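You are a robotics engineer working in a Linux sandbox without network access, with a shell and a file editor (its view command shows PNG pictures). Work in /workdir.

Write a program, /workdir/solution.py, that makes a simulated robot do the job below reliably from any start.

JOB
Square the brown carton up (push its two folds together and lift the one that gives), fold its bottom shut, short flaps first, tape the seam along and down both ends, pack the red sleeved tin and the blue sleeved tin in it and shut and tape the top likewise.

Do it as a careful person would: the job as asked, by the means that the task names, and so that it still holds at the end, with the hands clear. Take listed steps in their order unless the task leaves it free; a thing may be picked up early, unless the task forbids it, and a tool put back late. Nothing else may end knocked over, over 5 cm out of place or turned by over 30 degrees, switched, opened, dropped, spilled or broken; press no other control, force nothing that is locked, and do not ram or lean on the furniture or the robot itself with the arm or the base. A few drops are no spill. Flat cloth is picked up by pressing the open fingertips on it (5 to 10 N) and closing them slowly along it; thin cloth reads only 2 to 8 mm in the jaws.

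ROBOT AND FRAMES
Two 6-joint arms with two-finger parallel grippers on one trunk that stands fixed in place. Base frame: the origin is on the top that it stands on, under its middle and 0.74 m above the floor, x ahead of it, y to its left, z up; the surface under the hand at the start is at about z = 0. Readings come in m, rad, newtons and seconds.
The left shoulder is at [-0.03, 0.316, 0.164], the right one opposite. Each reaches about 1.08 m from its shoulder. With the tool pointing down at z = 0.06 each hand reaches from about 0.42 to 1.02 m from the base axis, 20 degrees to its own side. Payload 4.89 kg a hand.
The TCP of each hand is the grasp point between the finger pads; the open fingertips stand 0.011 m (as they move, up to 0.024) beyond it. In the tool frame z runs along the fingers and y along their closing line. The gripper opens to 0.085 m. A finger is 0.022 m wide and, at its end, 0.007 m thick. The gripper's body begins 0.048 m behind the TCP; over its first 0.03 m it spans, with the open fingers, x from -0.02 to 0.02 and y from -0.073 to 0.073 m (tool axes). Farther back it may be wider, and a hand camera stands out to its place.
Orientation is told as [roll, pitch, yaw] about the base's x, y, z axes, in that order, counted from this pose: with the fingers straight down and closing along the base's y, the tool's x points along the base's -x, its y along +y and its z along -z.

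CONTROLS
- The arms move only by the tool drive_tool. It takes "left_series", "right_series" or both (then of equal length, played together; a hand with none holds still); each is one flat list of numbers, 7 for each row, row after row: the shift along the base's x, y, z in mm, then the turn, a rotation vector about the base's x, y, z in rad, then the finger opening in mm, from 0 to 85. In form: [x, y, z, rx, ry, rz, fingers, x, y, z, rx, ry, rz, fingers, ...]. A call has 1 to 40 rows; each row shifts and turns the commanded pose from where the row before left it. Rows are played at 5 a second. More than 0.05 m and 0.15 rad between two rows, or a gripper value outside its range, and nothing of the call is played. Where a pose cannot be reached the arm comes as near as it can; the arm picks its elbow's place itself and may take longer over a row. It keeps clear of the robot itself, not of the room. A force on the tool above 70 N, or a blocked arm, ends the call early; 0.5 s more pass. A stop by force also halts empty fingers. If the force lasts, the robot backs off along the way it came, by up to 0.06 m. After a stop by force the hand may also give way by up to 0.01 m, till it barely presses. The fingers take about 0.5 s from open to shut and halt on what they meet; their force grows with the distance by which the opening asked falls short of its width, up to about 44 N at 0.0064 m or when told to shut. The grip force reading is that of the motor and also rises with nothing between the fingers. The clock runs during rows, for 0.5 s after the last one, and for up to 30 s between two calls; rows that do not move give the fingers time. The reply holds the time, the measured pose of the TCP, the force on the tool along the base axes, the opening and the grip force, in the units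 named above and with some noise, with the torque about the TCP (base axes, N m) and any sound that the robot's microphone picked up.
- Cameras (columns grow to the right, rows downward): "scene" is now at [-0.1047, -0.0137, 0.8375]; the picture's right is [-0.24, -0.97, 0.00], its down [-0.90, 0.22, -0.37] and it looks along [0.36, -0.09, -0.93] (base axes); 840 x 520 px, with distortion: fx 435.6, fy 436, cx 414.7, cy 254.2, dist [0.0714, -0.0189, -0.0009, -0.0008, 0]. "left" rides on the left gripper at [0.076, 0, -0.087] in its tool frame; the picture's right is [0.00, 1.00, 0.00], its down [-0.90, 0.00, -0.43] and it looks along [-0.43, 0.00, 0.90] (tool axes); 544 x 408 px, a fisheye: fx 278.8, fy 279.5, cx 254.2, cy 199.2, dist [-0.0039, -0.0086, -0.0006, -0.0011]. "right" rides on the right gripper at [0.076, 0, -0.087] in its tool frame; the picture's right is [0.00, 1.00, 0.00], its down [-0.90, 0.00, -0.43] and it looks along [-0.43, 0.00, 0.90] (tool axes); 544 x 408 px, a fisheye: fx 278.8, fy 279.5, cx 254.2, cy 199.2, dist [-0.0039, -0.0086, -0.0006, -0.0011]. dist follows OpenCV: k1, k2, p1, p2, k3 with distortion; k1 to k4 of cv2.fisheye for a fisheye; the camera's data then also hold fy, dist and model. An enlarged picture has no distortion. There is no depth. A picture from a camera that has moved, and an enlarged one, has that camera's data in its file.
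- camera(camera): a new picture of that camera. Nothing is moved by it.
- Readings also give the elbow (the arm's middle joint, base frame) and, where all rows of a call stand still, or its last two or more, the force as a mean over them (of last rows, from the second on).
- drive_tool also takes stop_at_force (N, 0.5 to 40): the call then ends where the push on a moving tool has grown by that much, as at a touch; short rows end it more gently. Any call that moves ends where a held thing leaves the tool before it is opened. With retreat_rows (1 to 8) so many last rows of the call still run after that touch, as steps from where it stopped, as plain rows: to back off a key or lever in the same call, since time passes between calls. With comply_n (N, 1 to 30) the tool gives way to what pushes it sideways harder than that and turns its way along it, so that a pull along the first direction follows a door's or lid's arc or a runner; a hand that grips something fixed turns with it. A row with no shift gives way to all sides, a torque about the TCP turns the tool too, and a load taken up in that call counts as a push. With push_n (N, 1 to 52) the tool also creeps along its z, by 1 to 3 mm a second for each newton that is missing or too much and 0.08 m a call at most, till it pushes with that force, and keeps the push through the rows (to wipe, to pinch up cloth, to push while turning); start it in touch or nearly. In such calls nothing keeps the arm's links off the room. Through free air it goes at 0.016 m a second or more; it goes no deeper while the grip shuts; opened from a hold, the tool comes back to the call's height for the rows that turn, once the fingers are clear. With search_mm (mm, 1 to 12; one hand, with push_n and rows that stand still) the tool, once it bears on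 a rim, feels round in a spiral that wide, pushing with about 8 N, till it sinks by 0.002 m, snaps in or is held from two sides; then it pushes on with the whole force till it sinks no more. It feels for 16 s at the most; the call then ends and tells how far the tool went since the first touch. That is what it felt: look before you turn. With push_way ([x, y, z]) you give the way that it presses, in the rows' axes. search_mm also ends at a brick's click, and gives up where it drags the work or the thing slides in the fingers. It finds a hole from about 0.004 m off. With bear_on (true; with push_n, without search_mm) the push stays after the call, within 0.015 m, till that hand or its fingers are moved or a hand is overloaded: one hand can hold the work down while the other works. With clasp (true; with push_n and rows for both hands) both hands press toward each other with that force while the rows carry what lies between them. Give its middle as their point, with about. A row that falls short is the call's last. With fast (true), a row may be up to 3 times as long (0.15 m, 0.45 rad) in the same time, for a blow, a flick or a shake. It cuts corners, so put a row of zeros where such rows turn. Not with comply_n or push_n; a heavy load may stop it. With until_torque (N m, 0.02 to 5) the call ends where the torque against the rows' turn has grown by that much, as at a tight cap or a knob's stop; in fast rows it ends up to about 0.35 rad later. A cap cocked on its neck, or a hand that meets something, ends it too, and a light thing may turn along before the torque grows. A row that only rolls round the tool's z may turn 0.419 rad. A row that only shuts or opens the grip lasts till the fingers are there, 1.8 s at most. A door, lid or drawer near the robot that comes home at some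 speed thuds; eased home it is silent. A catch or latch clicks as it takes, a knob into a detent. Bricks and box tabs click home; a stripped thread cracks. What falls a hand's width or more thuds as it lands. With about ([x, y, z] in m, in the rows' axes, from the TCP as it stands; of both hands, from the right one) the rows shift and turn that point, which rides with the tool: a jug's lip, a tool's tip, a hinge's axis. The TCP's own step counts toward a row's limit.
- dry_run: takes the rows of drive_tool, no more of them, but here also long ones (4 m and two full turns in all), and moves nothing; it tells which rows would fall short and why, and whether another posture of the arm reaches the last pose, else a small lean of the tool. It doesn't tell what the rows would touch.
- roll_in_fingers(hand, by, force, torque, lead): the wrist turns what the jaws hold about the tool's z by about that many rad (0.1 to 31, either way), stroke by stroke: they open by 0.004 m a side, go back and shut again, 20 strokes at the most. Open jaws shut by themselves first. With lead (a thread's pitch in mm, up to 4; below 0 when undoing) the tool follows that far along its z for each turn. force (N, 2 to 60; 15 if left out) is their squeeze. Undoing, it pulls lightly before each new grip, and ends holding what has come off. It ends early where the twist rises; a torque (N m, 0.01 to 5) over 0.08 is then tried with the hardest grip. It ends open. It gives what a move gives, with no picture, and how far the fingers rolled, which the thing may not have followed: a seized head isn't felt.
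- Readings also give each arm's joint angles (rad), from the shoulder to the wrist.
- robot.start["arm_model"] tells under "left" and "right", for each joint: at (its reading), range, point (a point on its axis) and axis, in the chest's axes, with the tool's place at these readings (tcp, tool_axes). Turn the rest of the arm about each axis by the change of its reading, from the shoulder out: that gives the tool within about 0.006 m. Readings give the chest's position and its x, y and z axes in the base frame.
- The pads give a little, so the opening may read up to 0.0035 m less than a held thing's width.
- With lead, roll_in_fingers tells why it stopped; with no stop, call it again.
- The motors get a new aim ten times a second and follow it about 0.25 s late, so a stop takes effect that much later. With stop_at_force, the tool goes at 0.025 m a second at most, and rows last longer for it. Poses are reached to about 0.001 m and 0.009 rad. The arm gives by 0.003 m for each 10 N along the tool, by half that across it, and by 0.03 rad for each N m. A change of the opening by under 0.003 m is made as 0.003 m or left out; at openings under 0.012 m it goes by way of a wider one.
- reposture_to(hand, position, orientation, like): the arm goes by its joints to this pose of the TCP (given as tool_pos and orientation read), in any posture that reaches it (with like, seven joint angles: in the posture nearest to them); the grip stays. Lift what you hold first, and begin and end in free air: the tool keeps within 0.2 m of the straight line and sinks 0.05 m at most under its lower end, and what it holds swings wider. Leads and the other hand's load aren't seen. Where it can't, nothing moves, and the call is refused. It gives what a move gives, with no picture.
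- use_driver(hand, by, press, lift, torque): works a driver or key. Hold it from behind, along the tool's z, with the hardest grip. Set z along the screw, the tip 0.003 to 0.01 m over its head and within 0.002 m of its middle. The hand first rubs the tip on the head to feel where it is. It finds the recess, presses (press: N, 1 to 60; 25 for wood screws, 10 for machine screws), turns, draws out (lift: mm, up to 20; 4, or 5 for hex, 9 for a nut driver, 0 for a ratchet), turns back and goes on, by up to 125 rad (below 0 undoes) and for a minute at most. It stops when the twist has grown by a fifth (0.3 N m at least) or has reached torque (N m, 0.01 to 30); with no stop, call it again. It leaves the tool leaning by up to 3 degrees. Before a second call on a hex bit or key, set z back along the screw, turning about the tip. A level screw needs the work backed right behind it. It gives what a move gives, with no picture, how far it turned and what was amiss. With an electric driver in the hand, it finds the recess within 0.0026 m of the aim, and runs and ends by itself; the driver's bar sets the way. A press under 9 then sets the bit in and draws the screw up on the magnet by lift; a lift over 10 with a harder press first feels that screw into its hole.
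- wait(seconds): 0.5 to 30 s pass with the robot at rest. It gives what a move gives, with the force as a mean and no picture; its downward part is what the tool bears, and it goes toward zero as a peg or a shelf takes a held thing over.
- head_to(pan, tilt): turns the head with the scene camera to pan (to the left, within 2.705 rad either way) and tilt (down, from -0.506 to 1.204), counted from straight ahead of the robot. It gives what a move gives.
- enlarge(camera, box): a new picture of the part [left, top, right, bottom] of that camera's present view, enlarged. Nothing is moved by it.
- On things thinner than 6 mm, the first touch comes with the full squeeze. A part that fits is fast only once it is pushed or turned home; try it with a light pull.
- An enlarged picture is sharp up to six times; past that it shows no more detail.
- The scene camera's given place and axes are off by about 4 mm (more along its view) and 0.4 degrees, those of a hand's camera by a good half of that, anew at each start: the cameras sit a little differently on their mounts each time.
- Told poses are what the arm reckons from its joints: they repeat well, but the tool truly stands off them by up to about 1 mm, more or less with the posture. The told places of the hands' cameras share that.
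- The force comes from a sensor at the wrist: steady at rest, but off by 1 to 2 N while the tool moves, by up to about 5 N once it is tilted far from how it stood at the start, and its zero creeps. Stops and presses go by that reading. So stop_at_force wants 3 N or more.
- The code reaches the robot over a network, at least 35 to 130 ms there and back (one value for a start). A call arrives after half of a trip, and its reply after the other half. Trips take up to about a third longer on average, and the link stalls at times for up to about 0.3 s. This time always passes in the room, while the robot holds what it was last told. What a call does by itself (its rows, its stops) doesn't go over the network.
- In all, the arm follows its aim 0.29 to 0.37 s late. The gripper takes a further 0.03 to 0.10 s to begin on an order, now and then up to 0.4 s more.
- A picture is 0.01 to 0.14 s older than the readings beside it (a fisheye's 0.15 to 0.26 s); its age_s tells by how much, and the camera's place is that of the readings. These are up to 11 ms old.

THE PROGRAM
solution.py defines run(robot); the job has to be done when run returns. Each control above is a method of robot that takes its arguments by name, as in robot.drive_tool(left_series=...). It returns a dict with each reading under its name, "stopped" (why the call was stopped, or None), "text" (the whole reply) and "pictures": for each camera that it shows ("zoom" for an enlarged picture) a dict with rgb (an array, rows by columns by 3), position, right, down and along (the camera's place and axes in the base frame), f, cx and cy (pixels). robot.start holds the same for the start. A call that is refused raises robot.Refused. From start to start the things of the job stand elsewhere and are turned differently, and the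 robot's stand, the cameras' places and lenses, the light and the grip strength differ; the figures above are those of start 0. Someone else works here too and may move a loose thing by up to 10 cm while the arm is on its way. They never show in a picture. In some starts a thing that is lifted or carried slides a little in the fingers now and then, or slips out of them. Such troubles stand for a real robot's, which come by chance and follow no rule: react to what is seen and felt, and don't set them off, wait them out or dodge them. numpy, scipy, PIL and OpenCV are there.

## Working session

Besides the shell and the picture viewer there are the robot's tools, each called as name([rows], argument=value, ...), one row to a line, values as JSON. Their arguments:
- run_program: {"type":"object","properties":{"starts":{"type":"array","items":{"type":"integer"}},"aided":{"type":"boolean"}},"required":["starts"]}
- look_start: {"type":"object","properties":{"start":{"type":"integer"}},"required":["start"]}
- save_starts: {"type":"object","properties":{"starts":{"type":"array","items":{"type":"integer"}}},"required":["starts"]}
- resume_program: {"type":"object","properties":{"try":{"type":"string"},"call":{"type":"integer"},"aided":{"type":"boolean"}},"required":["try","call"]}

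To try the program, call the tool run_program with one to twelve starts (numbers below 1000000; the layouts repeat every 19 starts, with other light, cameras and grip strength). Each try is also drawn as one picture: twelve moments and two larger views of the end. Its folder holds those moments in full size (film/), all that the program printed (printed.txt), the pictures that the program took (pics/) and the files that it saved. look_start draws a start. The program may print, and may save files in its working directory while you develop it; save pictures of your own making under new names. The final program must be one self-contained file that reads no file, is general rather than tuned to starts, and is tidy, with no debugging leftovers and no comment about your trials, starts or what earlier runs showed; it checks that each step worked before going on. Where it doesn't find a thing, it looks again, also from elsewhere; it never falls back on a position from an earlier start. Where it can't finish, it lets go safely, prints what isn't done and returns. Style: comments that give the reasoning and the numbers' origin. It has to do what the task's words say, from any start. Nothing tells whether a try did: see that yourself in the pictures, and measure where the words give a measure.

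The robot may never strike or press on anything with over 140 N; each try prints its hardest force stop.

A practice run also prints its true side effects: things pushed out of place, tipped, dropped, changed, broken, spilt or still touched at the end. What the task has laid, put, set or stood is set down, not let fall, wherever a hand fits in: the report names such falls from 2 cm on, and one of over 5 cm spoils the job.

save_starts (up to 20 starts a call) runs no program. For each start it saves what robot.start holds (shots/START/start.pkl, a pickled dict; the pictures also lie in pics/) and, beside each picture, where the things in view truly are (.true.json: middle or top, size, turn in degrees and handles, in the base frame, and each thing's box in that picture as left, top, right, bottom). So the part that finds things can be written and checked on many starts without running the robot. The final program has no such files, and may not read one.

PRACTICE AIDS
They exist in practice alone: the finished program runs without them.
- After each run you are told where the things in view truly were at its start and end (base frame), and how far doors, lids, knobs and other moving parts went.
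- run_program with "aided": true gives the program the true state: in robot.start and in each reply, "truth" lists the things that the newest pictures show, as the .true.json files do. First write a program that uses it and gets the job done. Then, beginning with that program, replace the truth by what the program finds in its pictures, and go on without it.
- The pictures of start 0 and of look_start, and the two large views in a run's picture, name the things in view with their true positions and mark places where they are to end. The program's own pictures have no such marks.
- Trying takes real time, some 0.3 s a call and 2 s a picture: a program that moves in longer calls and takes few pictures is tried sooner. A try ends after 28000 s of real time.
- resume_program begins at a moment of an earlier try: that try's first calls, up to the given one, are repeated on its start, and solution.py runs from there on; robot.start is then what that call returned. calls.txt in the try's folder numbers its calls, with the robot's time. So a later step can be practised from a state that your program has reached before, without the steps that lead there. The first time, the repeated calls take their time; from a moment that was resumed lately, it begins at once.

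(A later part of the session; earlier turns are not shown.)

```bash
cd /workdir; sed -n 381,744p src/e_job.py
```

```text
            tools = [box.ground() @ touching(np.array([at, 0, box.top()]), turn(Z, yaw) @ leaning(X, lean, camera * X), 0.065, -Z)
                     for at, yaw, lean, camera in product(places, yaws, (40, 25, 55, 10), (1, -1))]
            return [Move([raised(tool, 0.07), tool]) for tool in tools]

        with self.supposing(without=["gun"], box=box.body()):
            taper = self.cell.choose(self.left, [Move(taping_outline(box, grip))], HANDLE_WIDTH, load_of("gun", grip), "box")
            ahead = self.cell.choose(self.right, holds((0.05, 0.07, 0.03), (-20, -35, 0, -50)), 0.065, work="box", beside=taper.balls[:5])
            behind = self.cell.choose(self.right, holds((-0.075, -0.06), (180, 165, 195, 150, 210)), 0.065, work="box", beside=taper.balls[5:])
        return taper, ahead, behind

    def packing(self, box, corner):
        """The left hand's move that lays a tin lengthwise in one of two opposite corners, and then pushes it to the wall.

        The knuckles are nearly as wide as the box, so the hand goes in along its middle and then swings
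        about them. Two fingers do not fit beside two tins, so the tins lie staggered and are held near
        their outer ends.
        """
        ground = box.ground() @ on_table(0, 0, 90 + 90 * corner)
        tool, rim = pose(Z * 2 * CARD) @ PACKING_GRIPS[0], box.top() - CARD + FLAP
        knuckles = drawn_back(tool, 0.095)[:3, 3]
        poses = [ground @ pose([-out, 0, height]) @ placed(knuckles, knuckles, turn(X, swing)) @ tool for out, swing, height in (
            (0.02, 0, rim + 0.02), (0.02, 0, 0.05), (0.035, 9, 0.046), (0.035, 9, 0.003), (0.02, -11, 0.046), (0.02, -11, 0.002), (0.02, 5.5, 0.002))]
        with self.supposing(box=box.walls()):
            return self.cell.choose(self.left, [Move(poses)], 2 * TIN[1], work="box")


# -------------------------------------------------------------------------------------------- job

TRIES = 3


class Job:
    """The steps of the job, and where the things are believed to be."""

    def __init__(self, robot):
        self.cell = Cell(robot)
        self.eyes, self.plan = Eyes(self.cell), Planner(self.cell)
        self.left, self.right = self.cell.arms
        self.places = {}   # of the loose things on the table
        self.box = self.squaring_site = self.taping_site = self.turning_site = self.reserved = None
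        self.taping_grip = self.gun_spot = self.gun_home = None

    # ---- loose things

    def set_place(self, name, place):
        self.places[name] = place
        self.cell.blocks[name] = blocks_of(name, place)

    def forget(self, name):
        del self.places[name], self.cell.blocks[name]

    def set_box(self, box):
        self.box = box
        self.cell.blocks["box"] = box.solid()

    def survey(self):
        for name, place in self.eyes.survey().items():
            self.set_place(name, place)

    def pick(self, arm, name, grips, spot=None):
        """Take up a loose thing by the best of the grips with which it can also be set down on `spot`."""
        cell = self.cell
        width, opening = HANDLE_WIDTH if name == "gun" else 2 * TIN[1], JAWS[name]
        for _ in range(2 * TRIES):
            place = self.places[name]
            moves = [Move(reaching(place, grip) + ([] if spot is None else reaching(spot, grip)), grip) for grip in grips]
            move = cell.choose(arm, moves, opening, work=name)
            cell.begin(move)
            seen = self.eyes.loose_thing(name, self.places, arm)
            self.set_place(name, seen)
            if (apart(seen, place) > np.array([0.025, 0.25])).any():
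                continue   # it has been moved: line up anew
            above, tool, lifted = reaching(seen, move.way)
            cell.drive({arm: [above, drawn_back(tool, 0.05)]})
            cell.drive({arm: [tool]}, 0.006, guard=12)
            cell.grip(arm, SHUT)
            if abs(arm.width - width) < 0.007:
                self.forget(name)
                arm.load = load_of(name, move.way)
                cell.drive({arm: [lifted]}, 0.015)
                return move.way, seen
            cell.grip(arm, opening)
            cell.drive({arm: [above]})
        raise Trouble(f"could not grip the {name}")

    def put(self, arm, name, grip, place):
        """Set a held thing down on the table and let go."""
        cell, (above, tool, lifted) = self.cell, reaching(place, grip)
        cell.travel(arm, lifted)
        cell.drive({arm: [raised(tool, 0.02)]}, 0.02)
        cell.drive({arm: [tool]}, 0.004, guard=25)
        cell.grip(arm, 0.05 if name == "gun" else arm.width + 0.016)
        arm.load = NO_LOAD
        self.set_place(name, place)
        cell.drive({arm: [above]}, 0.025)

    def carry(self, arms, name, grips, spots):
        """Take a loose thing to one of the spots; return where it was."""
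        move = self.plan.carrying(arms, name, self.places[name], grips, spots)
        grip, place = self.pick(move.arm, name, grips, move.way)
        self.put(move.arm, name, grip, move.way)
        return place

    # ---- making room

    def choose_sites(self):
        """Decide where each step is done. The tins are left out of that: they will make way."""
        plan = self.plan
        with plan.supposing(without=["carton", *TINS]):
            (self.taping_site, self.taping_grip), taping = plan.taping_site(self.places["gun"])
            self.turning_site, turning = plan.turning_site(self.taping_site, self.taping_grip, self.places["gun"], swept(*taping[:-1]))
            self.squaring_site, squaring = plan.squaring_site(self.places["carton"], self.taping_site)
        self.gun_spot, self.reserved = turning[-1].way, swept(*taping[:-1], *turning, *squaring)

    def park_tins(self):
        """Move each tin that is in the way, or that the left hand cannot take as it has to for packing."""
        for name in sorted(TINS, key=lambda name: -self.places[name][0, 3]):
            spots = self.plan.tin_spots(name, self.places[name], self.taping_site, self.reserved)
            if spots:
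                self.carry(self.cell.arms, name, TIN_GRIPS, spots)

    def drag_carton(self):
        """Slide the flat carton to the squaring site."""
        cell, site = self.cell, self.squaring_site[0]
        for _ in range(TRIES + 1):
            if is_at(self.places["carton"], site):
                return
            move = self.plan.dragging(self.places["carton"], site)
            arm, poses = move.arm, move.poses
            cell.begin(move)
            unloaded = arm.force
            cell.drive({arm: [raised(poses[1], 0.002)]}, 0.015)
            cell.press(arm, -Z, 10, 0.0003, unloaded)
            sunk = arm.aim[2, 3] - poses[1][2, 3]
            cell.drive({arm: [raised(tool, sunk) for tool in poses[1:-1]]}, 0.012, 0.05)
            cell.drive({arm: poses[-1:]}, 0.02)
            self.set_place("carton", site)
            self.set_place("carton", self.eyes.flat_carton(site))
        raise Trouble("could not slide the carton to a free place")

    # ---- squaring and turning

    def square(self):
        """Push the folds together, lift the one that gives, and fold it past square so that it stays."""
        cell, left, right, flat, slide = self.cell, self.left, self.right, self.places["carton"], self.squaring_site[1]
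        slid = flat @ pose(X * slide)

        def arc(frame, first, last, gap, lift):
            return [giving_fold_hand(frame, angle, gap, lift) for angle in sweep(first, last, 5)]

        fixed, giving = self.plan.squaring(flat, slide)
        with self.plan.supposing(without=["carton"]):
            pair = cell.choose_pair([fixed], 0.05, [giving], 0.05, "carton")
        cell.begin(*pair)
        cell.drive({left: [fixed_fold_hand(flat, 0.012)], right: arc(flat, 2, 2, 0.012, 0.002)}, 0.008, guard=15)
        cell.drive({left: [fixed_fold_hand(flat, -0.003)], right: arc(flat, 2, 2, -0.003, 0.002)}, 0.002)   # about 12 N
        cell.drive({right: arc(flat, 2, 10, -0.003, 0.002)}, 0.003)
        cell.drive({right: arc(flat, 15, 60, -0.002, 0.001)}, 0.01)
        cell.drive({left: [fixed_fold_hand(slid, -0.002)], right: arc(slid, 60, 60, -0.002, 0.001)}, 0.008)
        # The left fingers lean out of the rising wall's way; then the right ones, which now sit in the
        # notch of their fold, hold the box down alone.
        cell.drive({left: [fixed_fold_hand(slid, 0.003, 0.0095, 25)], right: arc(slid, 65, 90, 0, -0.001)}, 0.012)
        cell.drive({right: arc(slid, 90, 90, 0, -0.005)}, 0.002)
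        cell.drive({left: [fixed_fold_hand(slid, 0.015, 0.012, 25), fixed.poses[-1]]}, 0.015)
        self.forget("carton")
        self.set_box(lying_box(slid))
        cell.fold_back(left)
        # The creases spring back by about 45 degrees, less the longer they are held.
        cell.drive({right: [giving_fold_hand(slid, angle, 0, -0.004 * (135 - angle) / 45) for angle in sweep(95, 135, 5)]}, 0.01)
        cell.wait(5)
        cell.drive({right: arc(slid, 130, 80, 0, 0.001) + arc(slid, 80, 80, 0.02, 0.04)}, 0.012)
        self.look_at_box()

    def look_at_box(self):
        self.cell.fold_back(*self.cell.arms)
        self.set_box(self.eyes.box(self.box))

    def roll(self, pair):
        """Clasp the box, roll or shift it and set it down."""
        self.cell.begin(*pair)
        for first, last, step in ((1, 2, 0.02), (2, 3, 0.003), (3, -3, 0.015), (-3, -2, 0.003), (-2, -1, 0.005), (-1, None, 0.02)):
            self.cell.play(pair, first, last, step)
        self.set_box(Box(pair[0].way, self.box.shut))
        self.look_at_box()

    def stand_bottom_up(self):
        self.roll(self.plan.standing_up(self.box, self.taping_site))

    def turn_over(self):
        site, sense = self.turning_site
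        if not is_at(self.box.ground(), site):
            self.roll(self.plan.shifting(self.box, site))
        sense *= np.sign(self.box.frame[:3, 0] @ site[:3, 0])
        for _ in range(2):
            self.roll(self.plan.rolling(self.box, Y, sense))

    def steer(self):
        """Slide the standing box to the taping site."""
        cell, site = self.cell, self.taping_site
        for _ in range(TRIES):
            if is_at(self.box.ground(), site):
                return
            move = self.plan.steering(self.box, site)
            cell.begin(move)
            cell.play([move], 1, 2, 0.008, guard=6)
            cell.grip(self.left, 0.012)
            cell.grip(self.left, SHUT)
            cell.play([move], 2, -1, 0.01, 0.06)
            cell.grip(self.left, 0.03)
            cell.play([move], -1, None, 0.02)
            self.set_box(Box(site @ inverse(self.box.ground()) @ self.box.frame, self.box.shut))
            self.look_at_box()
        raise Trouble("could not slide the box to the taping site")

    # ---- flaps

    def fold_short_flaps(self):
        """Fold the short flaps well past flat; they spring back to about 70 degrees."""
        cell, pair = self.cell, self.plan.short_folding(self.box)
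        cell.begin(*pair)
        cell.play(pair, 1, 2, 0.008, guard=6)
        cell.play(pair, 2, -3, 0.006)
        cell.wait(2)
        cell.play(pair, -3, None, 0.015)

    def fold_long_flaps(self):
        """Fold the long flaps over the short ones; they spring back to about 50 degrees.

        A long flap would jam on the edge of a short one that stands up, so the right hand holds both
        short flaps down until a long one covers them. Its crease takes more force than the table's
        friction holds, so the left hand pinches that flap and turns it, which also keeps the box in place.
        """
        cell, left, right = self.cell, self.left, self.right
        pinch, hold, first, second = self.plan.long_folding(self.box)
        cell.begin(pinch, hold)
        cell.play([pinch], 1, 2, 0.008, guard=6)
        cell.grip(left, 0.012)
        cell.grip(left, SHUT)
        cell.drive({right: [raised(hold.poses[1], 0.045)]}, 0.02)
        cell.play([hold], 1, 2, 0.005, guard=15)
        cell.play([pinch], 2, -3, 0.006, 0.07)
        cell.play([hold], 0, 1, 0.02)
        for move in first, second:
            cell.begin(move, staying=cell.other(move.arm))
            unloaded = move.arm.force
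            cell.play([move], 1, 2, 0.02)
            cell.play([move], 2, -3, 0.005, guard=15)
            cell.press(move.arm, -Z, 10, 0.0003, unloaded)
            if move is first:
                cell.play([pinch], -3, -1, 0.006, 0.07)
                cell.grip(left, 0.02)
                cell.play([pinch], -1, None, 0.015)
        cell.play([first, second], -3, None, 0.015)
        cell.blocks["box"] = self.box.roofed()

    # ---- tape

    def fetch_gun(self):
        """The right hand lays the gun where the left one can take it."""
        self.gun_home = self.carry([self.right], "gun", FETCH_GRIPS, [self.gun_spot])

    def return_gun(self):
        """Lay the gun back, as near to where it lay as the right arm has room."""
        steps = sorted(product((0, 0.015, -0.015), (0, 0.015, -0.015), (0, 10, -10)), key=np.count_nonzero)
        self.carry([self.right], "gun", FETCH_GRIPS, shifted(self.gun_home, np.array(steps)))

    def tape(self):
        """One strip up the near end wall, along the seam and down the far end wall, cut there."""
        cell, left, right, top, grip = self.cell, self.left, self.right, self.box.top(), self.taping_grip
        ground, (_, ahead, behind) = self.box.ground(), self.plan.taping(self.box, grip)
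        wall, over = OUTER[0] + ROLLER_RADIUS, top + ROLLER_RADIUS
        self.pick(left, "gun", [grip])

        def tool(along, height, tilt, push=0 * Z):
            """The tool pose for the roller there, advanced by as much as arm and grip give under `push`."""
            gun = ground @ gun_pose(along, height, tilt)
            lever, push = apply(gun, ROLLER) - apply(gun, grip[:3, 3]), ground[:3, :3] @ push
            return pose(0.0003 * push + 0.04 * np.cross(np.cross(lever, push), lever)) @ gun @ grip

        def roller():
            return apply(inverse(ground) @ left.tool @ inverse(grip), ROLLER)

        def stroke(way, *stations):
            """Roll through stations (along, height, tilt, force), pressing that way; return the aim's last offset."""
            offset, direction = np.eye(4), ground[:3, :3] @ way
            for *where, force in stations:
                goal = tool(*where, force * way)
                cell.drive({left: [offset @ goal]}, 0.005, settle=True)
                cell.press(left, direction, force, (goal - tool(*where))[:3, 3] @ direction / force, unloaded)
                offset = pose((left.aim - goal)[:3, 3])
            return offset

        def hold_down(move):
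            cell.begin(move, staying=left)
            free = right.force
            cell.drive({right: [raised(move.poses[1], -0.004)]}, 0.008, settle=True)
            cell.press(right, -Z, 16, 0.0003, free)

        cell.travel(left, tool(-wall - 0.03, top - LEG - 0.002, START_TILT))
        hold_down(ahead)
        unloaded = left.force
        # The tape takes from 3 N on. The grip bears 0.9 N m, which sets the forces that go with each tilt.
        stroke(X, *[(-wall, top - depth, START_TILT, 5.7) for depth in (LEG + 0.002, 0.03, 0.006)])
        ground = ground @ pose(X * (roller()[0] + wall - 0.002))   # where the wall was felt; the pads gave 2 mm
        cell.drive({left: [tool(-wall + 0.009, over + 0.004, START_TILT), tool(-0.095, over + 0.004, START_TILT)]}, 0.003)
        offset = stroke(-Z, (-0.095, over, START_TILT, 11), (-0.07, over, START_TILT + 5, 11))
        grip = pose(-X * offset[2, 3]) @ grip   # the hand sits that much nearer the nose than it meant to
        cell.play([ahead], 0, 1, 0.02)
        cell.fold_back(right)
        offset = stroke(-Z, (-0.05, over, 16, 11), (-0.02, over, 24, 10), (0.02, over, 32, 9), (0.06, over, 40, 8))
        cell.blocks["box"] = self.box.body()
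        hold_down(behind)
        # Pushed down on the edge, the roller would wedge there and shove the box, so it goes round it free.
        cell.drive({left: [offset @ tool(0.098, over, END_TILT, -7 * Z), tool(wall - 0.007, over - 0.003, END_TILT),
                           tool(wall + 0.001, over - 0.009, END_TILT), tool(wall + 0.002, top - 0.012, END_TILT)]}, 0.004)
        offset = stroke(-X, *[(wall, top - depth, END_TILT, 5.5) for depth in (0.012, 0.03, LEG)])
        for tilt in sweep(46, CUT_TILT, 2):   # standing the gun up brings its blade to the tape
            cell.heard = ""
            cell.drive({left: [offset @ tool(wall, top - LEG, tilt, -4.7 * X)]}, 0.005, 0.03)
            if "snap" in cell.heard:
                break
        cell.drive({left: [tool(wall + 0.03, top - LEG, tilt)]}, 0.008)
        cell.play([behind], 0, 1, 0.02)
        self.set_box(Box(self.box.frame, self.box.shut + (round(self.box.frame[2, 2]),)))
        self.put(left, "gun", grip, self.gun_spot)
        self.look_at_box()

    # ---- packing

    def pack(self, name, corner):
        """Lay a tin lengthwise in one half of the box."""
        cell, left, move = self.cell, self.left, self.plan.packing(self.box, corner)
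        above, inside, aside, down, *shove = move.poses
        self.pick(left, name, PACKING_GRIPS)
        cell.travel(left, above)
        cell.drive({left: [inside, aside]}, 0.008, 0.05, guard=8)
        cell.drive({left: [down]}, 0.005, guard=12)
        cell.grip(left, left.width + 0.008)
        left.load = NO_LOAD
        cell.drive({left: [aside]}, 0.015)
        if name == TINS[0]:   # only with this one against the wall is there room for the fingers round the other
            cell.grip(left, SHUT)
            cell.drive({left: shove}, 0.008, 0.04, guard=10)
        cell.drive({left: [inside, above]}, 0.015, 0.08)
        self.look_at_box()

    # ---- the whole

    def steps(self):
        return [("find the things", self.survey), ("plan", self.choose_sites), ("clear a place", self.park_tins),
                ("slide the carton there", self.drag_carton), ("square the carton", self.square),
                ("stand it bottom up", self.stand_bottom_up), ("steer", self.steer), ("fetch the gun", self.fetch_gun),
                ("short flaps", self.fold_short_flaps), ("long flaps", self.fold_long_flaps), ("tape the bottom", self.tape),
                ("turn the box over", self.turn_over), ("steer", self.steer), ("pack the red tin", lambda: self.pack("red tin", 1)),
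                ("pack the blue tin", lambda: self.pack("blue tin", -1)), ("steer", self.steer),
                ("short flaps", self.fold_short_flaps), ("long flaps", self.fold_long_flaps), ("tape the top", self.tape),
                ("put the gun back", self.return_gun)]


def run(robot):
    job = Job(robot)
    for what, step in job.steps():
        print("step:", what)
        step()
```

```bash
cd /workdir; cat src/d_see.py
```

```text
# ---------------------------------------------------------------------------------------- pictures

# Colours are handled as logarithms of red, green and blue. Differences of these do not change with
# the light's strength or cast. Each vector below weighs them into one quality.
LIGHT = np.array([1, 1, 1]) / 3
RED = np.array([1, -1.7, 0.7])      # about 1 more on sleeve and gun than on wood, card or tape
BLUE = np.array([-1, 0, 1])         # about 1.5 more on the blue sleeve, 0.5 more on anything grey
CONTRAST = np.array([LIGHT, [3, -3, 0], [0, -3, 3]])   # hue counts thrice, as it varies little in wood


class Picture:
    """A camera's picture. The balls `hiding` mask the robot's own parts; `mount` is the camera's true pose in its told one."""

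    def __init__(self, data, hiding, mount=np.eye(4)):
        camera = pose(data["position"], np.column_stack([data["right"], data["down"], data["along"]])) @ mount
        self.position, self.rotation = camera[:3, 3], camera[:3, :3]
        self.focal, self.centre = np.array([data["f"], data.get("fy", data["f"])]), np.array([data["cx"], data["cy"]])
        self.model, self.distortion = data.get("model"), data.get("dist")
        self.image = np.dstack([np.log(data["rgb"].astype(np.float32) + 8), np.ones(data["rgb"].shape[:2], np.float32)])
        self.blurred = {}
        self.hide(hiding)

    def project(self, points):
        x, y, z = np.moveaxis(((points - self.position) @ self.rotation).astype(np.float32), -1, 0)
        if self.model == "fisheye":
            radius = np.hypot(x, y) + 1e-9
            angle = np.arctan2(radius, z)
            scale = angle * np.polyval([*self.distortion[3::-1], 1], angle ** 2) / radius
            x, y = x * scale, y * scale
        else:
            x, y = (np.clip(v / np.maximum(z, 0.01), -1.5, 1.5) for v in (x, y))
            if self.model:
                k1, k2, p1, p2, k3 = map(float, self.distortion)
                square = x * x + y * y
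                scale = 1 + square * (k1 + square * (k2 + square * k3))
                x, y = (x * scale + 2 * p1 * x * y + p2 * (square + 2 * x * x),
                        y * scale + 2 * p2 * x * y + p1 * (square + 2 * y * y))
        return (np.stack([x, y], -1) * self.focal + self.centre).astype(np.float32)

    def hide(self, balls):
        """Mark what lies behind these balls as not seen."""
        seen = self.image[..., 3].copy()
        for *centre, radius in balls:
            sight = centre - self.position
            if sight @ self.rotation[:, 2] > radius:
                across = axes(sight, self.rotation[:, 0])
                rim = [centre + radius * across @ [cos(angle), sin(angle), 0] for angle in range(0, 360, 30)]
                cv2.fillConvexPoly(seen, np.rint(self.project(np.array(rim))).astype(np.int32), 0)
        self.image, self.blurred = np.dstack([self.image[..., :3], seen]), {}

    def sample(self, points, blur):
        """The colours at these points, smoothed over `blur` metres there, and how far each is seen (0 to 1)."""
        pixels = self.project(points).reshape(-1, 2)
        sigma = max(0.5, round(2 * blur * self.focal[0] / norm(points.reshape(-1, 3)[0] - self.position)) / 2)
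        if sigma not in self.blurred:
            self.blurred[sigma] = cv2.GaussianBlur(self.image, (0, 0), sigma)
        rows = np.resize(pixels, (len(pixels) // 1000 + 1, 1000, 2))   # remap takes no very long rows
        values = cv2.remap(self.blurred[sigma], rows, None, cv2.INTER_LINEAR).reshape(-1, 4)[:len(pixels)]
        values = values.reshape(points.shape[:-1] + (4,))
        return values[..., :3], values[..., 3]


def step_of(colour, strength):
    """An edge with about this much more of a colour on its inside."""
    return lambda inside, on, outside: (inside - outside) @ colour / strength


def any_step(inside, on, outside):
    return norm((inside - outside) @ CONTRAST.T) / 0.3


def dark_line(strength):
    return lambda inside, on, outside: (np.minimum(inside @ LIGHT, outside @ LIGHT) - on @ LIGHT) / strength


PIECE = 4   # samples to a piece of an edge; they are averaged first, which evens out wood grain and noise


def straight(a, b, outward, pieces):
    """An edge from a to b as sample points, and the direction across it."""
    share = ((np.arange(pieces * PIECE) + 0.5) / (pieces * PIECE)).reshape(pieces, PIECE, 1)
    points = np.array(a) * (1 - share) + np.array(b) * share
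    return points, outward + 0 * points


def circle(middle, radius, pieces):
    angles = np.linspace(0, 360, pieces * PIECE, endpoint=False).reshape(pieces, PIECE, 1)
    outward = X * cos(angles) + Y * sin(angles)
    return middle + radius * outward, outward


def joined(*edges):
    return tuple(np.concatenate(part) for part in zip(*edges))


class Outline:
    """The edges by which a thing is known, in groups that each have their own look."""

    def __init__(self, *groups):
        self.groups = groups

    def score(self, picture, frames, width, groups=None):
        """How well the edges are met (0 to 1) at each of the poses, probing `width` metres to either side."""
        total, count = np.zeros(len(frames)), 0
        for look, (points, outward) in self.groups[:groups]:
            probes = np.stack([points - width * outward, points, points + width * outward])
            for first in range(0, len(frames), 2000):
                colours, seen = picture.sample(apply(frames[first:first + 2000], probes.reshape(-1, 3)), width / 2)
                strength = np.maximum(look(*np.moveaxis(colours.reshape(-1, *probes.shape).mean(3), 1, 0)), 0)
                is_seen = seen.reshape(-1, *probes.shape[:3]).min((1, 3)) > 0.95
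                # A piece that is out of sight counts a little: more than a missing one, less than one that is met.
                total[first:first + 2000] += np.where(is_seen, strength / (strength + 0.4), 0.33).sum(1)
            count += len(points)
        return total / count

    def refine(self, picture, frame, width, reach=(0, 0)):
        """The best pose near one, and its score. First all within `reach` (metres, degrees) are tried."""
        size = max(norm(points[..., :2]).max() for _, (points, _) in self.groups)
        finest = max(0.0015, 1.6 * norm(frame[:3, 3] - picture.position) / picture.focal[0])   # some pixels wide

        def best_of(shifts, turns, probe):
            steps = np.array(list(product(shifts, shifts, turns)))
            frames = shifted(frame, steps)
            scores = self.score(picture, frames, probe) - 1e-4 * norm(steps / (np.abs(steps).max(0) + 1e-9))
            return frames[scores.argmax()], scores.max(), not steps[scores.argmax()].any()

        frame = best_of(sweep(-reach[0], reach[0], width), sweep(-reach[1], reach[1], np.degrees(width / size)), width)[0]
        for probe in np.geomspace(width, finest / 4, 6):
            for _ in range(6):
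                steps = np.array([-0.4, 0, 0.4]) * probe
                frame, score, stays = best_of(steps, np.degrees(steps / size), max(probe, finest))
                if stays:
                    break
        return frame, score

    def search(self, picture, points, pivots, yaws, width):
        """The best pose, and its score, of all that have one of the thing's `pivots` at one of the points."""
        if not len(points):
            return None, 0
        frames = np.array([placed(np.array(pivot), 0 * Z, turn(Z, yaw)) for pivot, yaw in product(pivots, yaws)])
        frames = np.repeat(frames[None], len(points), 0)
        frames[..., :3, 3] += points[:, None]
        frames = frames.reshape(-1, 4, 4)
        frames = frames[np.argsort(-self.score(picture, frames, width, groups=1))[:3000]]
        frames, found = frames[np.argsort(-self.score(picture, frames, width))], []
        while len(frames) and len(found) < 4:
            found.append(self.refine(picture, frames[0], width))
            frames = frames[np.abs(frames - frames[0]).max((1, 2)) > 0.06]
        return max(found, key=lambda result: result[1])


def tin_outline(colour):
    """The sleeve is 71 mm long. Of each side's upper and lower edge, one borders the colour, whichever way it is seen."""
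    length, width, height, sleeve = *TIN[:2], 2 * TIN[2], 0.0355
    return Outline(
        (step_of(colour, 1), joined(*[straight([s * sleeve, -width, height], [s * sleeve, width, height], s * X, 3) for s in (1, -1)])),
        (step_of(colour, 1), joined(*[straight([-sleeve, s * width, z], [sleeve, s * width, z], s * Y, 3) for s in (1, -1) for z in (0, height)])),
        (any_step, joined(*[straight([s * length, -width, height], [s * length, width, height], s * X, 2) for s in (1, -1)],
                          *[straight([e * sleeve, s * width, height], [e * length, s * width, height], s * Y, 1) for s in (1, -1) for e in (1, -1)])))


HUB = np.array([0.033, 0.0095, 0.054])
SLIT = np.array([0.052, 0.0875, 0.01])   # the middle of one slit between the flat carton's upper flaps


def gun_outline():
    """The red hub and handle, the roll's rim and the roller's black end."""
    return Outline(
        (step_of(RED, 0.7), circle(HUB, 0.037, 10)),
        (step_of(RED, 0.7), joined(*[straight([-0.148, HANDLE_LINE + s * 0.0105, z], [-0.035, HANDLE_LINE + s * 0.0105, z], s * Y, 4)
                                     for s in (1, -1) for z in (0.014, 0.044)],
                                   *[straight([x, HANDLE_LINE - 0.007, 0.042], [x, HANDLE_LINE + 0.007, 0.042], s * X, 2)
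                                     for x, s in ((-0.153, -1), (-0.025, 1))])),
        (any_step, circle(HUB, 0.053, 10)),
        (step_of(-LIGHT, 0.7), circle(ROLLER * (X + Y) + Z * HUB[2], ROLLER_RADIUS, 4)))


def carton_outline():
    """The flat carton's slits, rim and creases. The slits lie off its middle, which tells the two folds apart."""
    rim, crease, left, right = FLAT_HALF_WIDTH + 0.001, INNER[2], FIXED_FOLD + 0.003, GIVING_FOLD
    return Outline(
        (dark_line(0.4), joined(*[straight([SLIT[0], s * (crease + 0.003), SLIT[2]], [SLIT[0], s * (rim - 0.003), SLIT[2]], X, 3) for s in (1, -1)])),
        (any_step, joined(*[straight([left, s * rim, 0.007], [SLIT[0], s * rim, 0.011], s * Y, 4) for s in (1, -1)],
                          *[straight([SLIT[0], s * rim, 0.013], [right, s * rim, 0.012], s * Y, 5) for s in (1, -1)],
                          straight([left, -rim, 0.007], [left, rim, 0.007], -X, 7), straight([right, -rim, 0.012], [right, rim, 0.012], X, 7))),
        (dark_line(0.05), joined(*[straight([left, s * crease, 0.008], [right, s * crease, 0.014], Y, 4) for s in (1, -1)])))


# The leaflets are A3 sheets on stands that lean back. Their frame is at the middle of the lower edge.
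LEAFLET_HALF_WIDTH, LEAFLET_LENGTH, LEAFLET_SLOPE = 0.21, 0.297, X * sin(27) + Z * cos(27)


def leaflet_outline():
    foot = Y * LEAFLET_HALF_WIDTH
    return Outline(
        (step_of(LIGHT + BLUE, 0.8), straight(-foot, foot, -X, 8)),
        (step_of(LIGHT + BLUE, 0.8), joined(*[straight(s * foot, s * foot + 0.12 * LEAFLET_SLOPE, s * Y, 3) for s in (1, -1)])))


def leaflet_block(place):
    """The sheet with 2 cm behind it."""
    return place @ pose(0 * Z, axes(LEAFLET_SLOPE, X)) @ pose([0.01, 0, LEAFLET_LENGTH / 2]), np.array([0.01, LEAFLET_HALF_WIDTH, LEAFLET_LENGTH / 2])


OUTLINES = {"gun": gun_outline(), "red tin": tin_outline(RED), "blue tin": tin_outline(BLUE / 1.5), "carton": carton_outline()}
MAP_POINTS = np.insert(MAP_LOW + MAP_STEP * np.moveaxis(np.indices(MAP_SHAPE), 0, -1), 2, 0, -1)


def table_colour(colours, seen):
    """The wood's colour: the median of all that is brownish within the arms' reach."""
    return np.median(colours[(seen > 0.95) & (colours @ BLUE < -0.2) & (norm(MAP_POINTS - [0.3, -0.1, 0]) < 0.6)], 0)


def find(picture, name, near=None):
    """The best pose for a loose thing anywhere in a picture, or within 20 cm of a pose, and its score."""
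    outline = OUTLINES[name]
    height = {"gun": HUB[2], "carton": SLIT[2]}.get(name, 2 * TIN[2])
    points = MAP_POINTS + height * Z
    colours, seen = picture.sample(points, 0.001)
    if name == "carton":   # a slit is much darker than the plain brown card on both sides of it
        closed = cv2.morphologyEx(colours, cv2.MORPH_CLOSE, np.ones((3, 3)))
        plain = cv2.morphologyEx(closed, cv2.MORPH_GRADIENT, np.ones((7, 7))).max(-1) < 0.3
        clue = (closed - colours) @ LIGHT * plain * (norm((closed - table_colour(colours, seen)) @ CONTRAST.T) < 0.6)
        pivots, yaws, width, least = (SLIT, SLIT * [1, -1, 1]), range(0, 360, 2), 0.005, 0.1
    else:
        clue = cv2.blur((colours - table_colour(colours, seen)) @ (BLUE / 1.5 if name == "blue tin" else RED) * seen, (7, 7))
        pivots, yaws = ([HUB], range(0, 360, 5)) if name == "gun" else ([height * Z], range(0, 180, 10))
        width, least = 0.006, 0.35
    possible = (seen > 0.95) & (points[..., 0] < 0.62) & (near is None or norm(MAP_POINTS - near[:3, 3]) < 0.2)
    clue = np.where(possible, clue, 0).ravel()
    order = np.argsort(-clue)[:400]
    return outline.search(picture, points.reshape(-1, 3)[order[clue[order] > least]], pivots, yaws, width)


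def find_leaflets(picture):
    outline, found = leaflet_outline(), []
    points = MAP_POINTS[(MAP_POINTS[..., 0] > 0.3) & (MAP_POINTS[..., 0] < 0.62)].reshape(-1, MAP_SHAPE[1], 3)[:, ::3].reshape(-1, 3)
    for _ in range(2):
        place, score = outline.search(picture, points, [0 * Z], range(-16, 17, 4), 0.006)
        found += [place] * int(score > FOUND)
        points = points[np.abs(points[:, 1] - place[1, 3]) > 2 * LEAFLET_HALF_WIDTH]
    return found


def strange_cells(picture, places):
    """The map cells that show anything but bare table and the loose things at these places, and those seen at all."""
    colours, seen = picture.sample(MAP_POINTS, 0.002)
    difference = colours - table_colour(colours, seen)
    # Shadows change the wood's lightness softly and its hue hardly; things differ in hue or have sharp edges.
    sharp = cv2.morphologyEx((colours @ LIGHT).astype(np.float32), cv2.MORPH_GRADIENT, np.ones((3, 3)))
    # The gun's handle, which is off the table, casts a sharp and reddish one, though.
    shaded = np.min([block_distance(MAP_POINTS, *block) for block in blocks_of("gun", places["gun"])], 0) < 0.06
    strange = ((np.abs(difference @ BLUE) > 0.25) | (difference @ RED > 0.25) | (sharp > 0.4)) & (seen > 0.95) & ~shaded
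    shown = picture.project(MAP_POINTS)
    for name, place in places.items():
        for frame, half in blocks_of(name, place):
            hull = cv2.convexHull(picture.project(apply(frame, np.array(list(product((1, -1), repeat=3))) * (half + [0.014, 0.014, 0]))))
            covered = np.zeros(picture.image.shape[:2], np.uint8)
            cv2.fillConvexPoly(covered, np.rint(hull).astype(np.int32), 1)
            strange &= cv2.remap(covered, shown, None, cv2.INTER_NEAREST) == 0
    return strange, seen > 0.95


def clutter_map(pictures, places):
    """Each map cell's distance from anything but bare table and the loose things."""
    strange, seen = np.any([strange_cells(picture, places) for picture in pictures], 0)
    strange = cv2.morphologyEx(strange.astype(np.uint8), cv2.MORPH_OPEN, np.ones((2, 2)))
    _, labels, stats, _ = cv2.connectedComponentsWithStats(strange)
    strange = (stats[:, cv2.CC_STAT_AREA] > 12)[labels] & (labels > 0)   # smaller specks are knots in the wood
    strange = cv2.morphologyEx(strange.astype(np.uint8), cv2.MORPH_CLOSE, np.ones((7, 7))) > 0   # wooden parts look like table
    nearest = distance_transform_edt(~seen, return_distances=False, return_indices=True)
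    return distance_transform_edt(~strange[tuple(nearest)]) * MAP_STEP   # what is hidden is taken to be like its surroundings


POST_BALLS = np.array([[*a + (b - a) * share, radius] for a, b, radius in zip(POST_FROM, POST_TO, POST_RADII)
                       for share in sweep(0, 0.85, 0.03)])   # its top is behind the scene camera
# The caps' outlines from the head, with the arms folded back, measured at a height of 0.22 m.
CAPS, CAP_RADII = np.array([[0.0574, 0.4147, 0.22], [0.0574, -0.4167, 0.22]]), np.array([0.059, 0.0535, 0])
FOUND = 0.42   # an outline scores about 0.55 on its thing, and below this elsewhere
HEAD_PANS, HEAD_TILT = (-0.15, -0.7, 0.4), 1.2   # the first looks at the table between the arms


class Eyes:
    """Takes pictures and finds the things in them."""

    def __init__(self, cell):
        self.cell, self.robot = cell, cell.robot
        self.mount = np.eye(4)   # the scene camera's true pose in its told one
        self.pan = self.overview = None

    def clear_view(self, pan=HEAD_PANS[0]):
        self.cell.fold_back(*self.cell.arms)
        if pan != self.pan:
            self.robot.head_to(pan=pan, tilt=HEAD_TILT)
            self.pan = pan

    def scene_picture(self, data):
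        return Picture(data, np.vstack([POST_BALLS, *[arm.balls() + [0, 0, 0, 0.012] for arm in self.cell.arms]]), self.mount)

    def look(self, pan=HEAD_PANS[0]):
        self.clear_view(pan)
        return self.scene_picture(self.robot.camera(camera="scene")["pictures"]["scene"])

    def calibrate(self):
        """Correct the scene camera by the blue caps on the arms' bases; untold, it is off by 1 cm on the table."""
        self.clear_view()
        picture = self.overview = Picture(self.robot.camera(camera="scene")["pictures"]["scene"], NO_LOAD)
        points, outward = circle(0 * Z, 1, 16)
        outline = Outline((any_step, (points * CAP_RADII, outward)))
        caps = [outline.refine(picture, pose(cap), 0.004, (0.024, 0)) for cap in CAPS]
        if min(score for _, score in caps) > FOUND:
            true, shown = ((np.array(points) - picture.position) @ picture.rotation for points in (CAPS, [cap[:3, 3] for cap, _ in caps]))
            # The least turn and shift, weighed by their told spreads, that bring both caps within half a millimetre.
            error = least_squares(lambda error: [*np.cross(unit(Rotation.from_rotvec(error[:3]).apply(shown)), true - error[3:]).ravel() / 0.0005,
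                                                 *error / [0.007, 0.007, 0.007, 0.004, 0.004, 0.008]], np.zeros(6)).x
            self.mount = pose(error[3:], Rotation.from_rotvec(error[:3]).as_matrix())

    def close_up(self, middle, radius):
        """An enlarged part of the scene camera's view."""
        self.clear_view()
        whole = self.overview
        centre, half = whole.project(middle), radius * whole.focal[0] / norm(middle - whole.position)
        size = whole.image.shape[1::-1]
        box = np.clip([centre - half, centre + half], 0, size).ravel()
        return self.scene_picture(self.robot.enlarge(camera="scene", box=[int(edge) for edge in box])["pictures"]["zoom"])

    def hand_picture(self, arm):
        self.cell.wait(0.5)   # its pictures are up to 0.26 s old
        fingers = [[*apply(arm.tool, [0, side * (arm.width / 2 + out), along]), radius] for side in (1, -1)
                   for out, along, radius in ((0.004, 0.01, 0.014), (0.008, -0.008, 0.016), (0.016, -0.03, 0.022), (-0.02, -0.068, 0.025))]
        hiding = np.vstack([fingers, POST_BALLS, self.cell.other(arm).balls()])
        return Picture(self.robot.camera(camera=arm.side)["pictures"][arm.side], hiding)

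    def views(self):
        """Pictures of the table from ever other places."""
        for pan in HEAD_PANS:
            yield self.look(pan)
        for arm, x, y in ((self.cell.right, 0.4, -0.45), (self.cell.right, 0.3, -0.7), (self.cell.left, 0.35, 0.05)):
            with suppress(Trouble):
                self.cell.travel(arm, pose([x, y, 0.36], TOOL_DOWN))
                yield self.hand_picture(arm)

    def find_things(self, names, known):
        """The places of loose things, and the pictures that it took. `known` are the places of others."""
        places, pictures = {}, []
        for picture in self.views():
            pictures.append(picture)
            for name in sorted(set(names) - set(places), key=lambda name: name != "gun"):
                place, score = find(self.without_gun(picture, name, {**known, **places}), name)
                if score > FOUND:
                    places[name] = place
            if len(places) == len(names):
                return places, pictures
        raise Trouble("could not find the " + " and the ".join(sorted(set(names) - set(places))))

    @staticmethod
    def without_gun(picture, name, places):
        """The gun's red hub can pass for the red tin, so it is masked for that."""
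        if name != "red tin" or "gun" not in places:
            return picture
        picture = copy(picture)
        picture.hide([[*apply(places["gun"], HUB), 0.04]])
        return picture

    def survey(self):
        """Find the loose things, and note all else on the bench as things to keep clear of."""
        cell = self.cell
        # Until the bench has been seen, the hands keep above the leaflets' height and go no farther ahead.
        cell.drive({arm: [raised(arm.aim, max(0, 0.42 - arm.aim[2, 3]))] for arm in cell.arms})
        cell.blocks["bench"] = [(pose([0.75, 0, 0]), np.array([0.5, 2, 0.3])),
                                (pose(X * (max(arm.tool[0, 3] for arm in cell.arms) + 0.25)), np.array([0.1, 2, 2]))]
        self.calibrate()
        places, pictures = self.find_things(list(OUTLINES), {})
        pictures = [picture for picture in pictures if picture.model != "fisheye"]
        leaflets = [place for picture in pictures for place in find_leaflets(picture)]
        cell.clutter = clutter_map(pictures, places)
        if leaflets:   # their stands are 17 cm deep, so the wall is no nearer than that behind them
            wall = pose(X * (max(place[0, 3] for place in leaflets) + 0.27)), np.array([0.1, 2, 2])
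            cell.blocks["bench"] = [wall, *map(leaflet_block, leaflets)]
        return places

    def loose_thing(self, name, places, arm):
        """Where a thing is that a hand is lined up on; someone may have moved it meanwhile."""
        picture = self.without_gun(self.hand_picture(arm), name, places)
        place, score = OUTLINES[name].refine(picture, places[name], 0.003, (0.012, 5))
        if score > FOUND and (apart(place, places[name]) < np.array([0.007, 0.06])).all():
            return places[name]   # that is within this camera's own error
        place, score = find(picture, name, places[name])
        if score < FOUND:
            place = self.find_things([name], places)[0][name]
        if name in TINS and place[:3, 0] @ places[name][:3, 0] < 0:
            place = place @ on_table(0, 0, 180)
        return place

    def flat_carton(self, place):
        """Where the flat carton is, which should be near this place."""
        seen, score = OUTLINES["carton"].refine(self.close_up(apply(place, FLAT_MIDDLE * X), 0.26), place, 0.004, (0.025, 8))
        return seen if score > FOUND else self.find_things(["carton"], {})[0]["carton"]
```

```bash
cd /workdir; cat dev/spy.py dev/build.py dev/l.sh dev/t.sh dev/see.py; cat /tmp/x.py
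```

```text
# ---- dev: logging
import time as _time, json as _json, traceback as _tb, pickle as _pickle
np.set_printoptions(precision=4,suppress=True,linewidth=200)
_LOG=open('log.txt','a',buffering=1)
def log(*a): print(*a,file=_LOG)
def _mm(f): p=table_place(f); return '(%.0f %.0f %.1f)'%(p[0]*1000,p[1]*1000,p[2])
REPLAY={}
class Spy:
    def __init__(s,robot): s.robot=robot; s.start=robot.start; s.Refused=robot.Refused; s.n=globals().get('CALL0',0); s.truth={}; s.cell=None; s.t=0; s.new={}; s.last={k:v for k,v in robot.start.items() if k!='pictures'}
    def __getattr__(s,name):
        def f(**kw):
            debug=kw.pop('debug',False)
            if s.n+1 in REPLAY:
                was,r=REPLAY[s.n+1]; assert was==name,(s.n+1,was,name)
            else: r=getattr(s.robot,name)(**kw)
            s.n+=1; s.t=r.get('time',s.t)
            keep={k:v for k,v in r.items() if k!='pictures' or (name in('camera','enlarge') and not debug and globals().get('KEEP',True))}
            with open('replies.pkl','ab') as g: _pickle.dump((s.n,name,keep),g)
            if 'left_tool_pos' in r: s.last={k:v for k,v in r.items() if k!='pictures'}
            if name in('camera','enlarge'): s.new={}
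            for t in r.get('truth') or (): s.truth[t['name']]=t; s.new[t['name']]=t
            fr=[x for x in _tb.extract_stack() if x.name not in('_run_code','_run_module_as_main','run_path','_run_module_code','f','drive','play','run','<lambda>','w','<module>')][-2:]
            o='%d %s t=%.0f'%(s.n,'/'.join('%s:%d'%(x.name,x.lineno) for x in fr),s.t)
            if name in('camera','enlarge'):
                with open('truth.jsonl','a') as g: g.write(_json.dumps({'call':s.n,'cam':kw['camera'] if name=='camera' else 'zoom','truth':r.get('truth'),'q':[a.joints.tolist() for a in s.cell.arms],'w':[float(a.width) for a in s.cell.arms],'corr':s.job.eyes.mount.tolist(),'box':None if s.job.box is None else [s.job.box.frame.tolist(),s.job.box.shut],'places':{n:p.tolist() for n,p in s.job.places.items()},'step':s.step})+'\n')
                log(o,name,kw['camera'])
            elif name in('drive_tool','wait'):
                for h in [k[:-7] for k in kw if k.endswith('series')] or ['left','right']:
                    o+=' |%s p%s F%s M%s w%.1f'%(h[0],np.round(np.array(r[h+'_tool_pos'])*1000).astype(int).tolist(),r[h+'_wrist_force'],r[h+'_wrist_torque'],r[h+'_grip_width']*1000)
                if r.get('heard'): o+=' H:'+str(r['heard'])[:60]
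                if r['stopped']: o+=' STOP '+str(r['stopped'])[:90]
                if 'out of reach' in r['text']: o+=' REACH '+[l for l in r['text'].split('\n') if 'out of reach' in l][0][-110:]
                log(o.replace(', ',','))
            return r
        return f
def _true(spy,name):
    n,d={'carton':('brown carton',0),'gun':('red tape gun',0),'red tin':('red sleeved tin',90),'blue tin':('blue sleeved tin',90)}[name]
    t=spy.new.get(n); return '-' if t is None else _mm(on_table(*t['centre'][:2],t['yaw']+d))
def _wrap(cls,name,show):
    g=getattr(cls,name)
    def w(*a,**k):
        r=g(*a,**k); show(r,*a); return r
    setattr(cls,name,w)
_find=find
def find(picture,name,near=None):
    r=_find(picture,name,near); log('  find',name,'-' if r[0] is None else _mm(r[0]),'%.2f'%r[1],'true',_true(SPY,name)); return r
_wrap(Eyes,'flat_carton',lambda r,s,p: log('  carton',_mm(r),'meant',_mm(p),'true',_true(SPY,'carton')))
def true_box(spy,box):
    T=spy.new
    log('  flaps',' '.join('%s=%.0f'%(''.join(w[0] for w in k.split()[2:4]),t['now']) for k,t in sorted(T.items()) if 'now' in t and 'carton' in k),
        [(k,[t.get(x) for x in('centre','top','yaw','tilt') if x in t]) for k,t in T.items() if k in('brown carton','brown carton inside') or 'sleeved' in k])
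    f=box.frame; t=T.get('brown carton'); i=T.get('brown carton inside')
    if t is not None:
        c=np.array(t['centre']); ax=0 if abs(f[2,0])<0.5 else 1
        d=wrapped(t['yaw']-np.degrees(np.arctan2(f[1,ax],f[0,ax])),90); R=turn(Z,d)@f[:3,:3]; return pose(c-R@[0,0.077,0],R)
    if i is not None and abs(f[2,2])>0.9: return pose([*i['top'][:2],0],turn(Z,wrapped(i['yaw']-table_place(f)[2],90))@f[:3,:3])
if not hasattr(Eyes,'box'):
    def _box(s,box):
        s.close_up(box.frame[:3,3],0.22); f=true_box(SPY,box)
        if f is None: log('  BOX NOT SEEN'); return box
        log('  box',f[:3,3],'thought',box.frame[:3,3],'turned %.1f'%np.degrees(twist(box.frame,f)[2]))
        if norm(f[:2,3]-box.frame[:2,3])>0.06: raise Trouble('box far off')
        return Box(f,box.shut)
    Eyes.box=_box
def _state(job): return {k:(('Box',v.frame,v.shut) if isinstance(v,Box) else v) for k,v in job.__dict__.items() if k not in('cell','eyes','plan','left','right')},job.cell.blocks,job.cell.clutter,job.eyes.mount,job.eyes.pan,SPY.last,job.eyes.overview and {**job.eyes.overview.__dict__,'image':np.zeros((520,840,1),'u1'),'blurred':{}},[(a.aim,a.opening,a.load) for a in job.cell.arms]
def flaps(tag='',box=[300,120,520,300]):
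    r=SPY.enlarge(camera='scene',box=box,debug=True); T={t['name']:t for t in r['truth']}
    log('   ',tag,' '.join('%s=%.0f'%(''.join(w[0] for w in k.split()[2:4]),t['now']) for k,t in sorted(T.items()) if 'now' in t and 'carton' in k),[(t['top'],t['yaw']) for k,t in T.items() if k=='brown carton inside'])
def dev_job(robot):
    global SPY
    SPY=Spy(robot); job=SPY.job=Job(SPY); SPY.cell=job.cell; SPY.step=''
    return job
def run(robot):
    first=0
    if globals().get('STATE'):
        import base64,zlib
        first,n,(d,blocks,clutter,mount,pan,*more,arms)=_pickle.loads(zlib.decompress(base64.b64decode(STATE)))
        REPLAY.update(_pickle.loads(zlib.decompress(base64.b64decode(REPLIES))))
        if more: robot.start=more[0]
        job=dev_job(robot); SPY.n,job.cell.blocks,job.cell.clutter,job.eyes.mount,job.eyes.pan=n,blocks,clutter,mount,pan; job.__dict__.update(d)
        if isinstance(job.box,tuple): job.box=Box(*job.box[1:])
        for a,(a.aim,a.opening,a.load) in zip(job.cell.arms,arms): pass
        if more: job.eyes.overview=Picture.__new__(Picture); job.eyes.overview.__dict__.update(more[1])
        else: job.eyes.overview=Picture(SPY.camera(camera='scene')['pictures']['scene'],NO_LOAD)
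    else: job=dev_job(robot)
    t0=_time.time(); done=[]
    try:
        for k,(what,step) in list(enumerate(job.steps()))[first:globals().get('LAST')]:
            _pickle.dump((k,SPY.n,_state(job)),open('state%02d.pkl'%k,'wb')); SPY.step=what
            log('STEP %d %s real %.0f'%(k,what,_time.time()-t0)); done.append('%d@%d'%(k,SPY.n)); step()
        _pickle.dump((k+1,SPY.n,_state(job)),open('state%02d.pkl'%(k+1),'wb')); print('done')
    except Trouble as e:
        print('TROUBLE in',k,what,':',e,[(x.name,x.lineno) for x in _tb.extract_tb(e.__traceback__)][1:])
        try: SPY.camera(camera='scene',debug=True)
        except Exception: pass
    print('steps',' '.join(done),'real %.0f'%(_time.time()-t0))
# build.py final | dev [RUN STEP] [last=N] [extra.py] : solution.py from src (dev: with logging; RUN STEP: resume state)
import sys,pickle,glob,base64,zlib,os
R=lambda f: open('/workdir/'+f).read()
src=''.join(R('src/'+f) for f in sorted(os.listdir('/workdir/src')) if f.endswith('.py'))
if sys.argv[1]=='dev':
    src+=R('dev/spy.py'); a=sys.argv[2:]
    for x in a:
        if x.startswith('last='): src+='LAST=%s\n'%x[5:]
        if x.endswith('.py'): src+=open(x).read()
    upto=[int(x[5:]) for x in a if x.startswith('call=')]
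    a=[x for x in a if '=' not in x and not x.endswith('.py')]
    if a:
        run=sorted(glob.glob('/workdir/runs/%s*'%a[0]))[-1]; b=open(run+'/state%02d.pkl'%int(a[1]),'rb').read()
        src+='STATE=%r\n'%base64.b64encode(zlib.compress(b)).decode()
        class U(pickle.Unpickler):
            def find_class(s,m,n): return type(n,(),{}) if not m.startswith(('numpy','builtins')) else super().find_class(m,n)
        import io; n=U(io.BytesIO(b)).load()[1]; rep={}
        if upto:
            g=open(run+'/replies.pkl','rb')
            while True:
                try: k,name,r=pickle.load(g)
                except EOFError: break
                if n<k<=upto[0]: rep[k]=(name,r)
        src+='REPLIES=%r\n'%base64.b64encode(zlib.compress(pickle.dumps(rep))).decode()
        print('resume',os.path.basename(run),'call',(upto or [n])[0])
open('/workdir/solution.py','w').write(src); compile(src,'solution.py','exec')
#!/bin/bash
# l.sh [run-glob] [from-step] [to-step]: print log
cd /workdir; R=$(ls -d runs/${1:-*}* | tail -1); [ "$1" = last ] && R=$(ls -d runs/* | tail -1)
awk -v a=${2:-0} -v b=${3:-99} '/^STEP/{s=$2} s>=a && s<=b' $R/log.txt | grep -v -E "${X:-(fold_back|travel:)[^HS]*$|camera scene|enlarge}" | cut -c1-${W:-210}
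#!/bin/bash
# t.sh RUN step n: compact tail of a step's log
W=170 /workdir/dev/l.sh $1 $2 $2 | sed 's/_drive:[0-9]*//g; s/ M\[[^]]*\]//' | awk '/roller/{printf " => %s",$0; next}{printf "\n%s",$0}' | sed 's/  */ /g' | tail -${3:-30}; echo
# helpers for perception tests
import sys,glob,json,time,re,pickle
sys.path.insert(0,'/workdir/dev')
import numpy as np, cv2, xlib, lay
src=''.join(open('/workdir/src/'+f).read() for f in('a_geo.py','b_arm.py','c_things.py','d_see.py','e_job.py'))
S=type(sys)('S'); open('/tmp/SRC.py','w').write(src); exec(compile(src,'/tmp/SRC.py','exec'),S.__dict__)
np.set_printoptions(precision=3,suppress=True,linewidth=200)
def truth(r):
    T={}
    for l in open(r+'/truth.jsonl'):
        for t in json.loads(l)['truth']: T[t['name']]=t
    return T
def hiding(ql=None,qr=None):
    b=[S.Arm(h).body(np.array(q) if q is not None else S.FOLDED_BACK,0.085,S.NO_LOAD)[0] for h,q in(('left',ql),('right',qr))]
    return S.robot_balls(b)
def overlay(pic,rgb,outline,frame,col=(0,255,0)):
    for look,(pts,out) in outline.groups:
        for u in pic.project(S.apply(frame,pts.reshape(-1,3))): cv2.circle(rgb,(int(round(u[0]*4)),int(round(u[1]*4))),3,col,-1,cv2.LINE_AA,2)
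def shots(r):
    """(log entry, picture data) for each picture of a dev run"""
    L=[json.loads(l) for l in open(r+'/truth.jsonl')]; F=[f for f in sorted(glob.glob(r+'/pics/*.png')) if '/000_' not in f]
    F=F[-len(L):]; return [(l,xlib.loadpic(f),f) for l,f in zip(L,F)]
class FakeCell:
    def __init__(s,l,D):
        s.arms=s.left,s.right=S.Arm('left'),S.Arm('right')
        for a,q,w in zip(s.arms,l['q'],l['w']): a.joints=np.array(q); a.width=w; a.tool=a.shape(a.joints)[0]
        s.robot=s; s.D=D
    def camera(s,camera): return {'pictures':{camera:s.D}}
    def wait(s,t): pass
    def other(s,a): return s.right if a is s.left else s.left
def picture_of(l,D):
    c=FakeCell(l,D); e=S.Eyes(c); e.mount=np.array(l['corr'])
    return e.scene_picture(D) if l['cam'] in('scene','zoom') else e.hand_picture(getattr(c,l['cam']))
def mm(f): p=S.table_place(f); return '(%.0f %.0f %.1f)'%(p[0]*1000,p[1]*1000,p[2])
def true_place(l,name):
    n,d={'carton':('brown carton',0),'gun':('red tape gun',0),'red tin':('red sleeved tin',90),'blue tin':('blue sleeved tin',90)}[name]
    return next((S.on_table(*t['centre'][:2],t['yaw']+d) for t in l['truth'] or () if t['name']==n),None)
def sheet(ims,cols,W,path='/workdir/v/a.png'):
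    ims=[cv2.resize(i,(W,int(W*i.shape[0]/i.shape[1])),interpolation=cv2.INTER_AREA) for i in ims]; H=max(i.shape[0] for i in ims)
    ims=[cv2.copyMakeBorder(i,0,H-i.shape[0],0,0,0) for i in ims]; ims+=[ims[0]*0]*(-len(ims)%cols)
    cv2.imwrite(path,np.vstack([np.hstack(ims[i:i+cols]) for i in range(0,len(ims),cols)])[...,::-1])
def _peek(job,end=1):
    g=job.box.ground(); c=job.cell
    for lean in(45,35,55):
        for cam in(1,-1):
            t=g@pose([end*0.2,0,job.box.top()+0.04],leaning(end*X,lean,cam*end*X))
            try: c.travel(job.left,t,OPEN); c.wait(0.5); SPY.camera(camera='left',debug=True); return
            except Trouble as e: log(e)
_w=Cell.press
def _press(s,arm,direction,*a):
    _w(s,arm,direction,*a); j=SPY.job
    if len(arm.load): log('      roller',np.round(apply(inverse(j.box.ground())@s.left.tool@inverse(j.taping_grip),ROLLER)*1000,1),'F',np.round(j.box.ground()[:3,:3].T@(s.left.force-a[-1]),1))
Cell.press=_press
_t=Job.tape
def _tape(s): _t(s); _peek(s)
Job.tape=_tape
_l=Job.look_at_box
def _look(s):
    if SPY.step.startswith('pack'): s.cell.wait(0.5); SPY.camera(camera='left',debug=True)
    _l(s)
Job.look_at_box=_look
_b=Cell.begin
def _begin(c,*moves,**k):
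    _b(c,*moves,**k); fr=_tb.extract_stack()[-2].name
    if fr in('pick','hold_down'): return
    c.wait(0.5)
    for m in moves: SPY.camera(camera=m.arm.side,debug=True)
    j=SPY.job; t=SPY.new.get('brown carton'); log('   begin rooms',[round(m.room*1000) for m in moves],t and (t['centre'],t['yaw']))
Cell.begin=_begin
_p=Job.pick
def _pick(s,arm,*a):
    r=_p(s,arm,*a); s.cell.wait(0.5); SPY.camera(camera=arm.side,debug=True); return r
Job.pick=_pick
```

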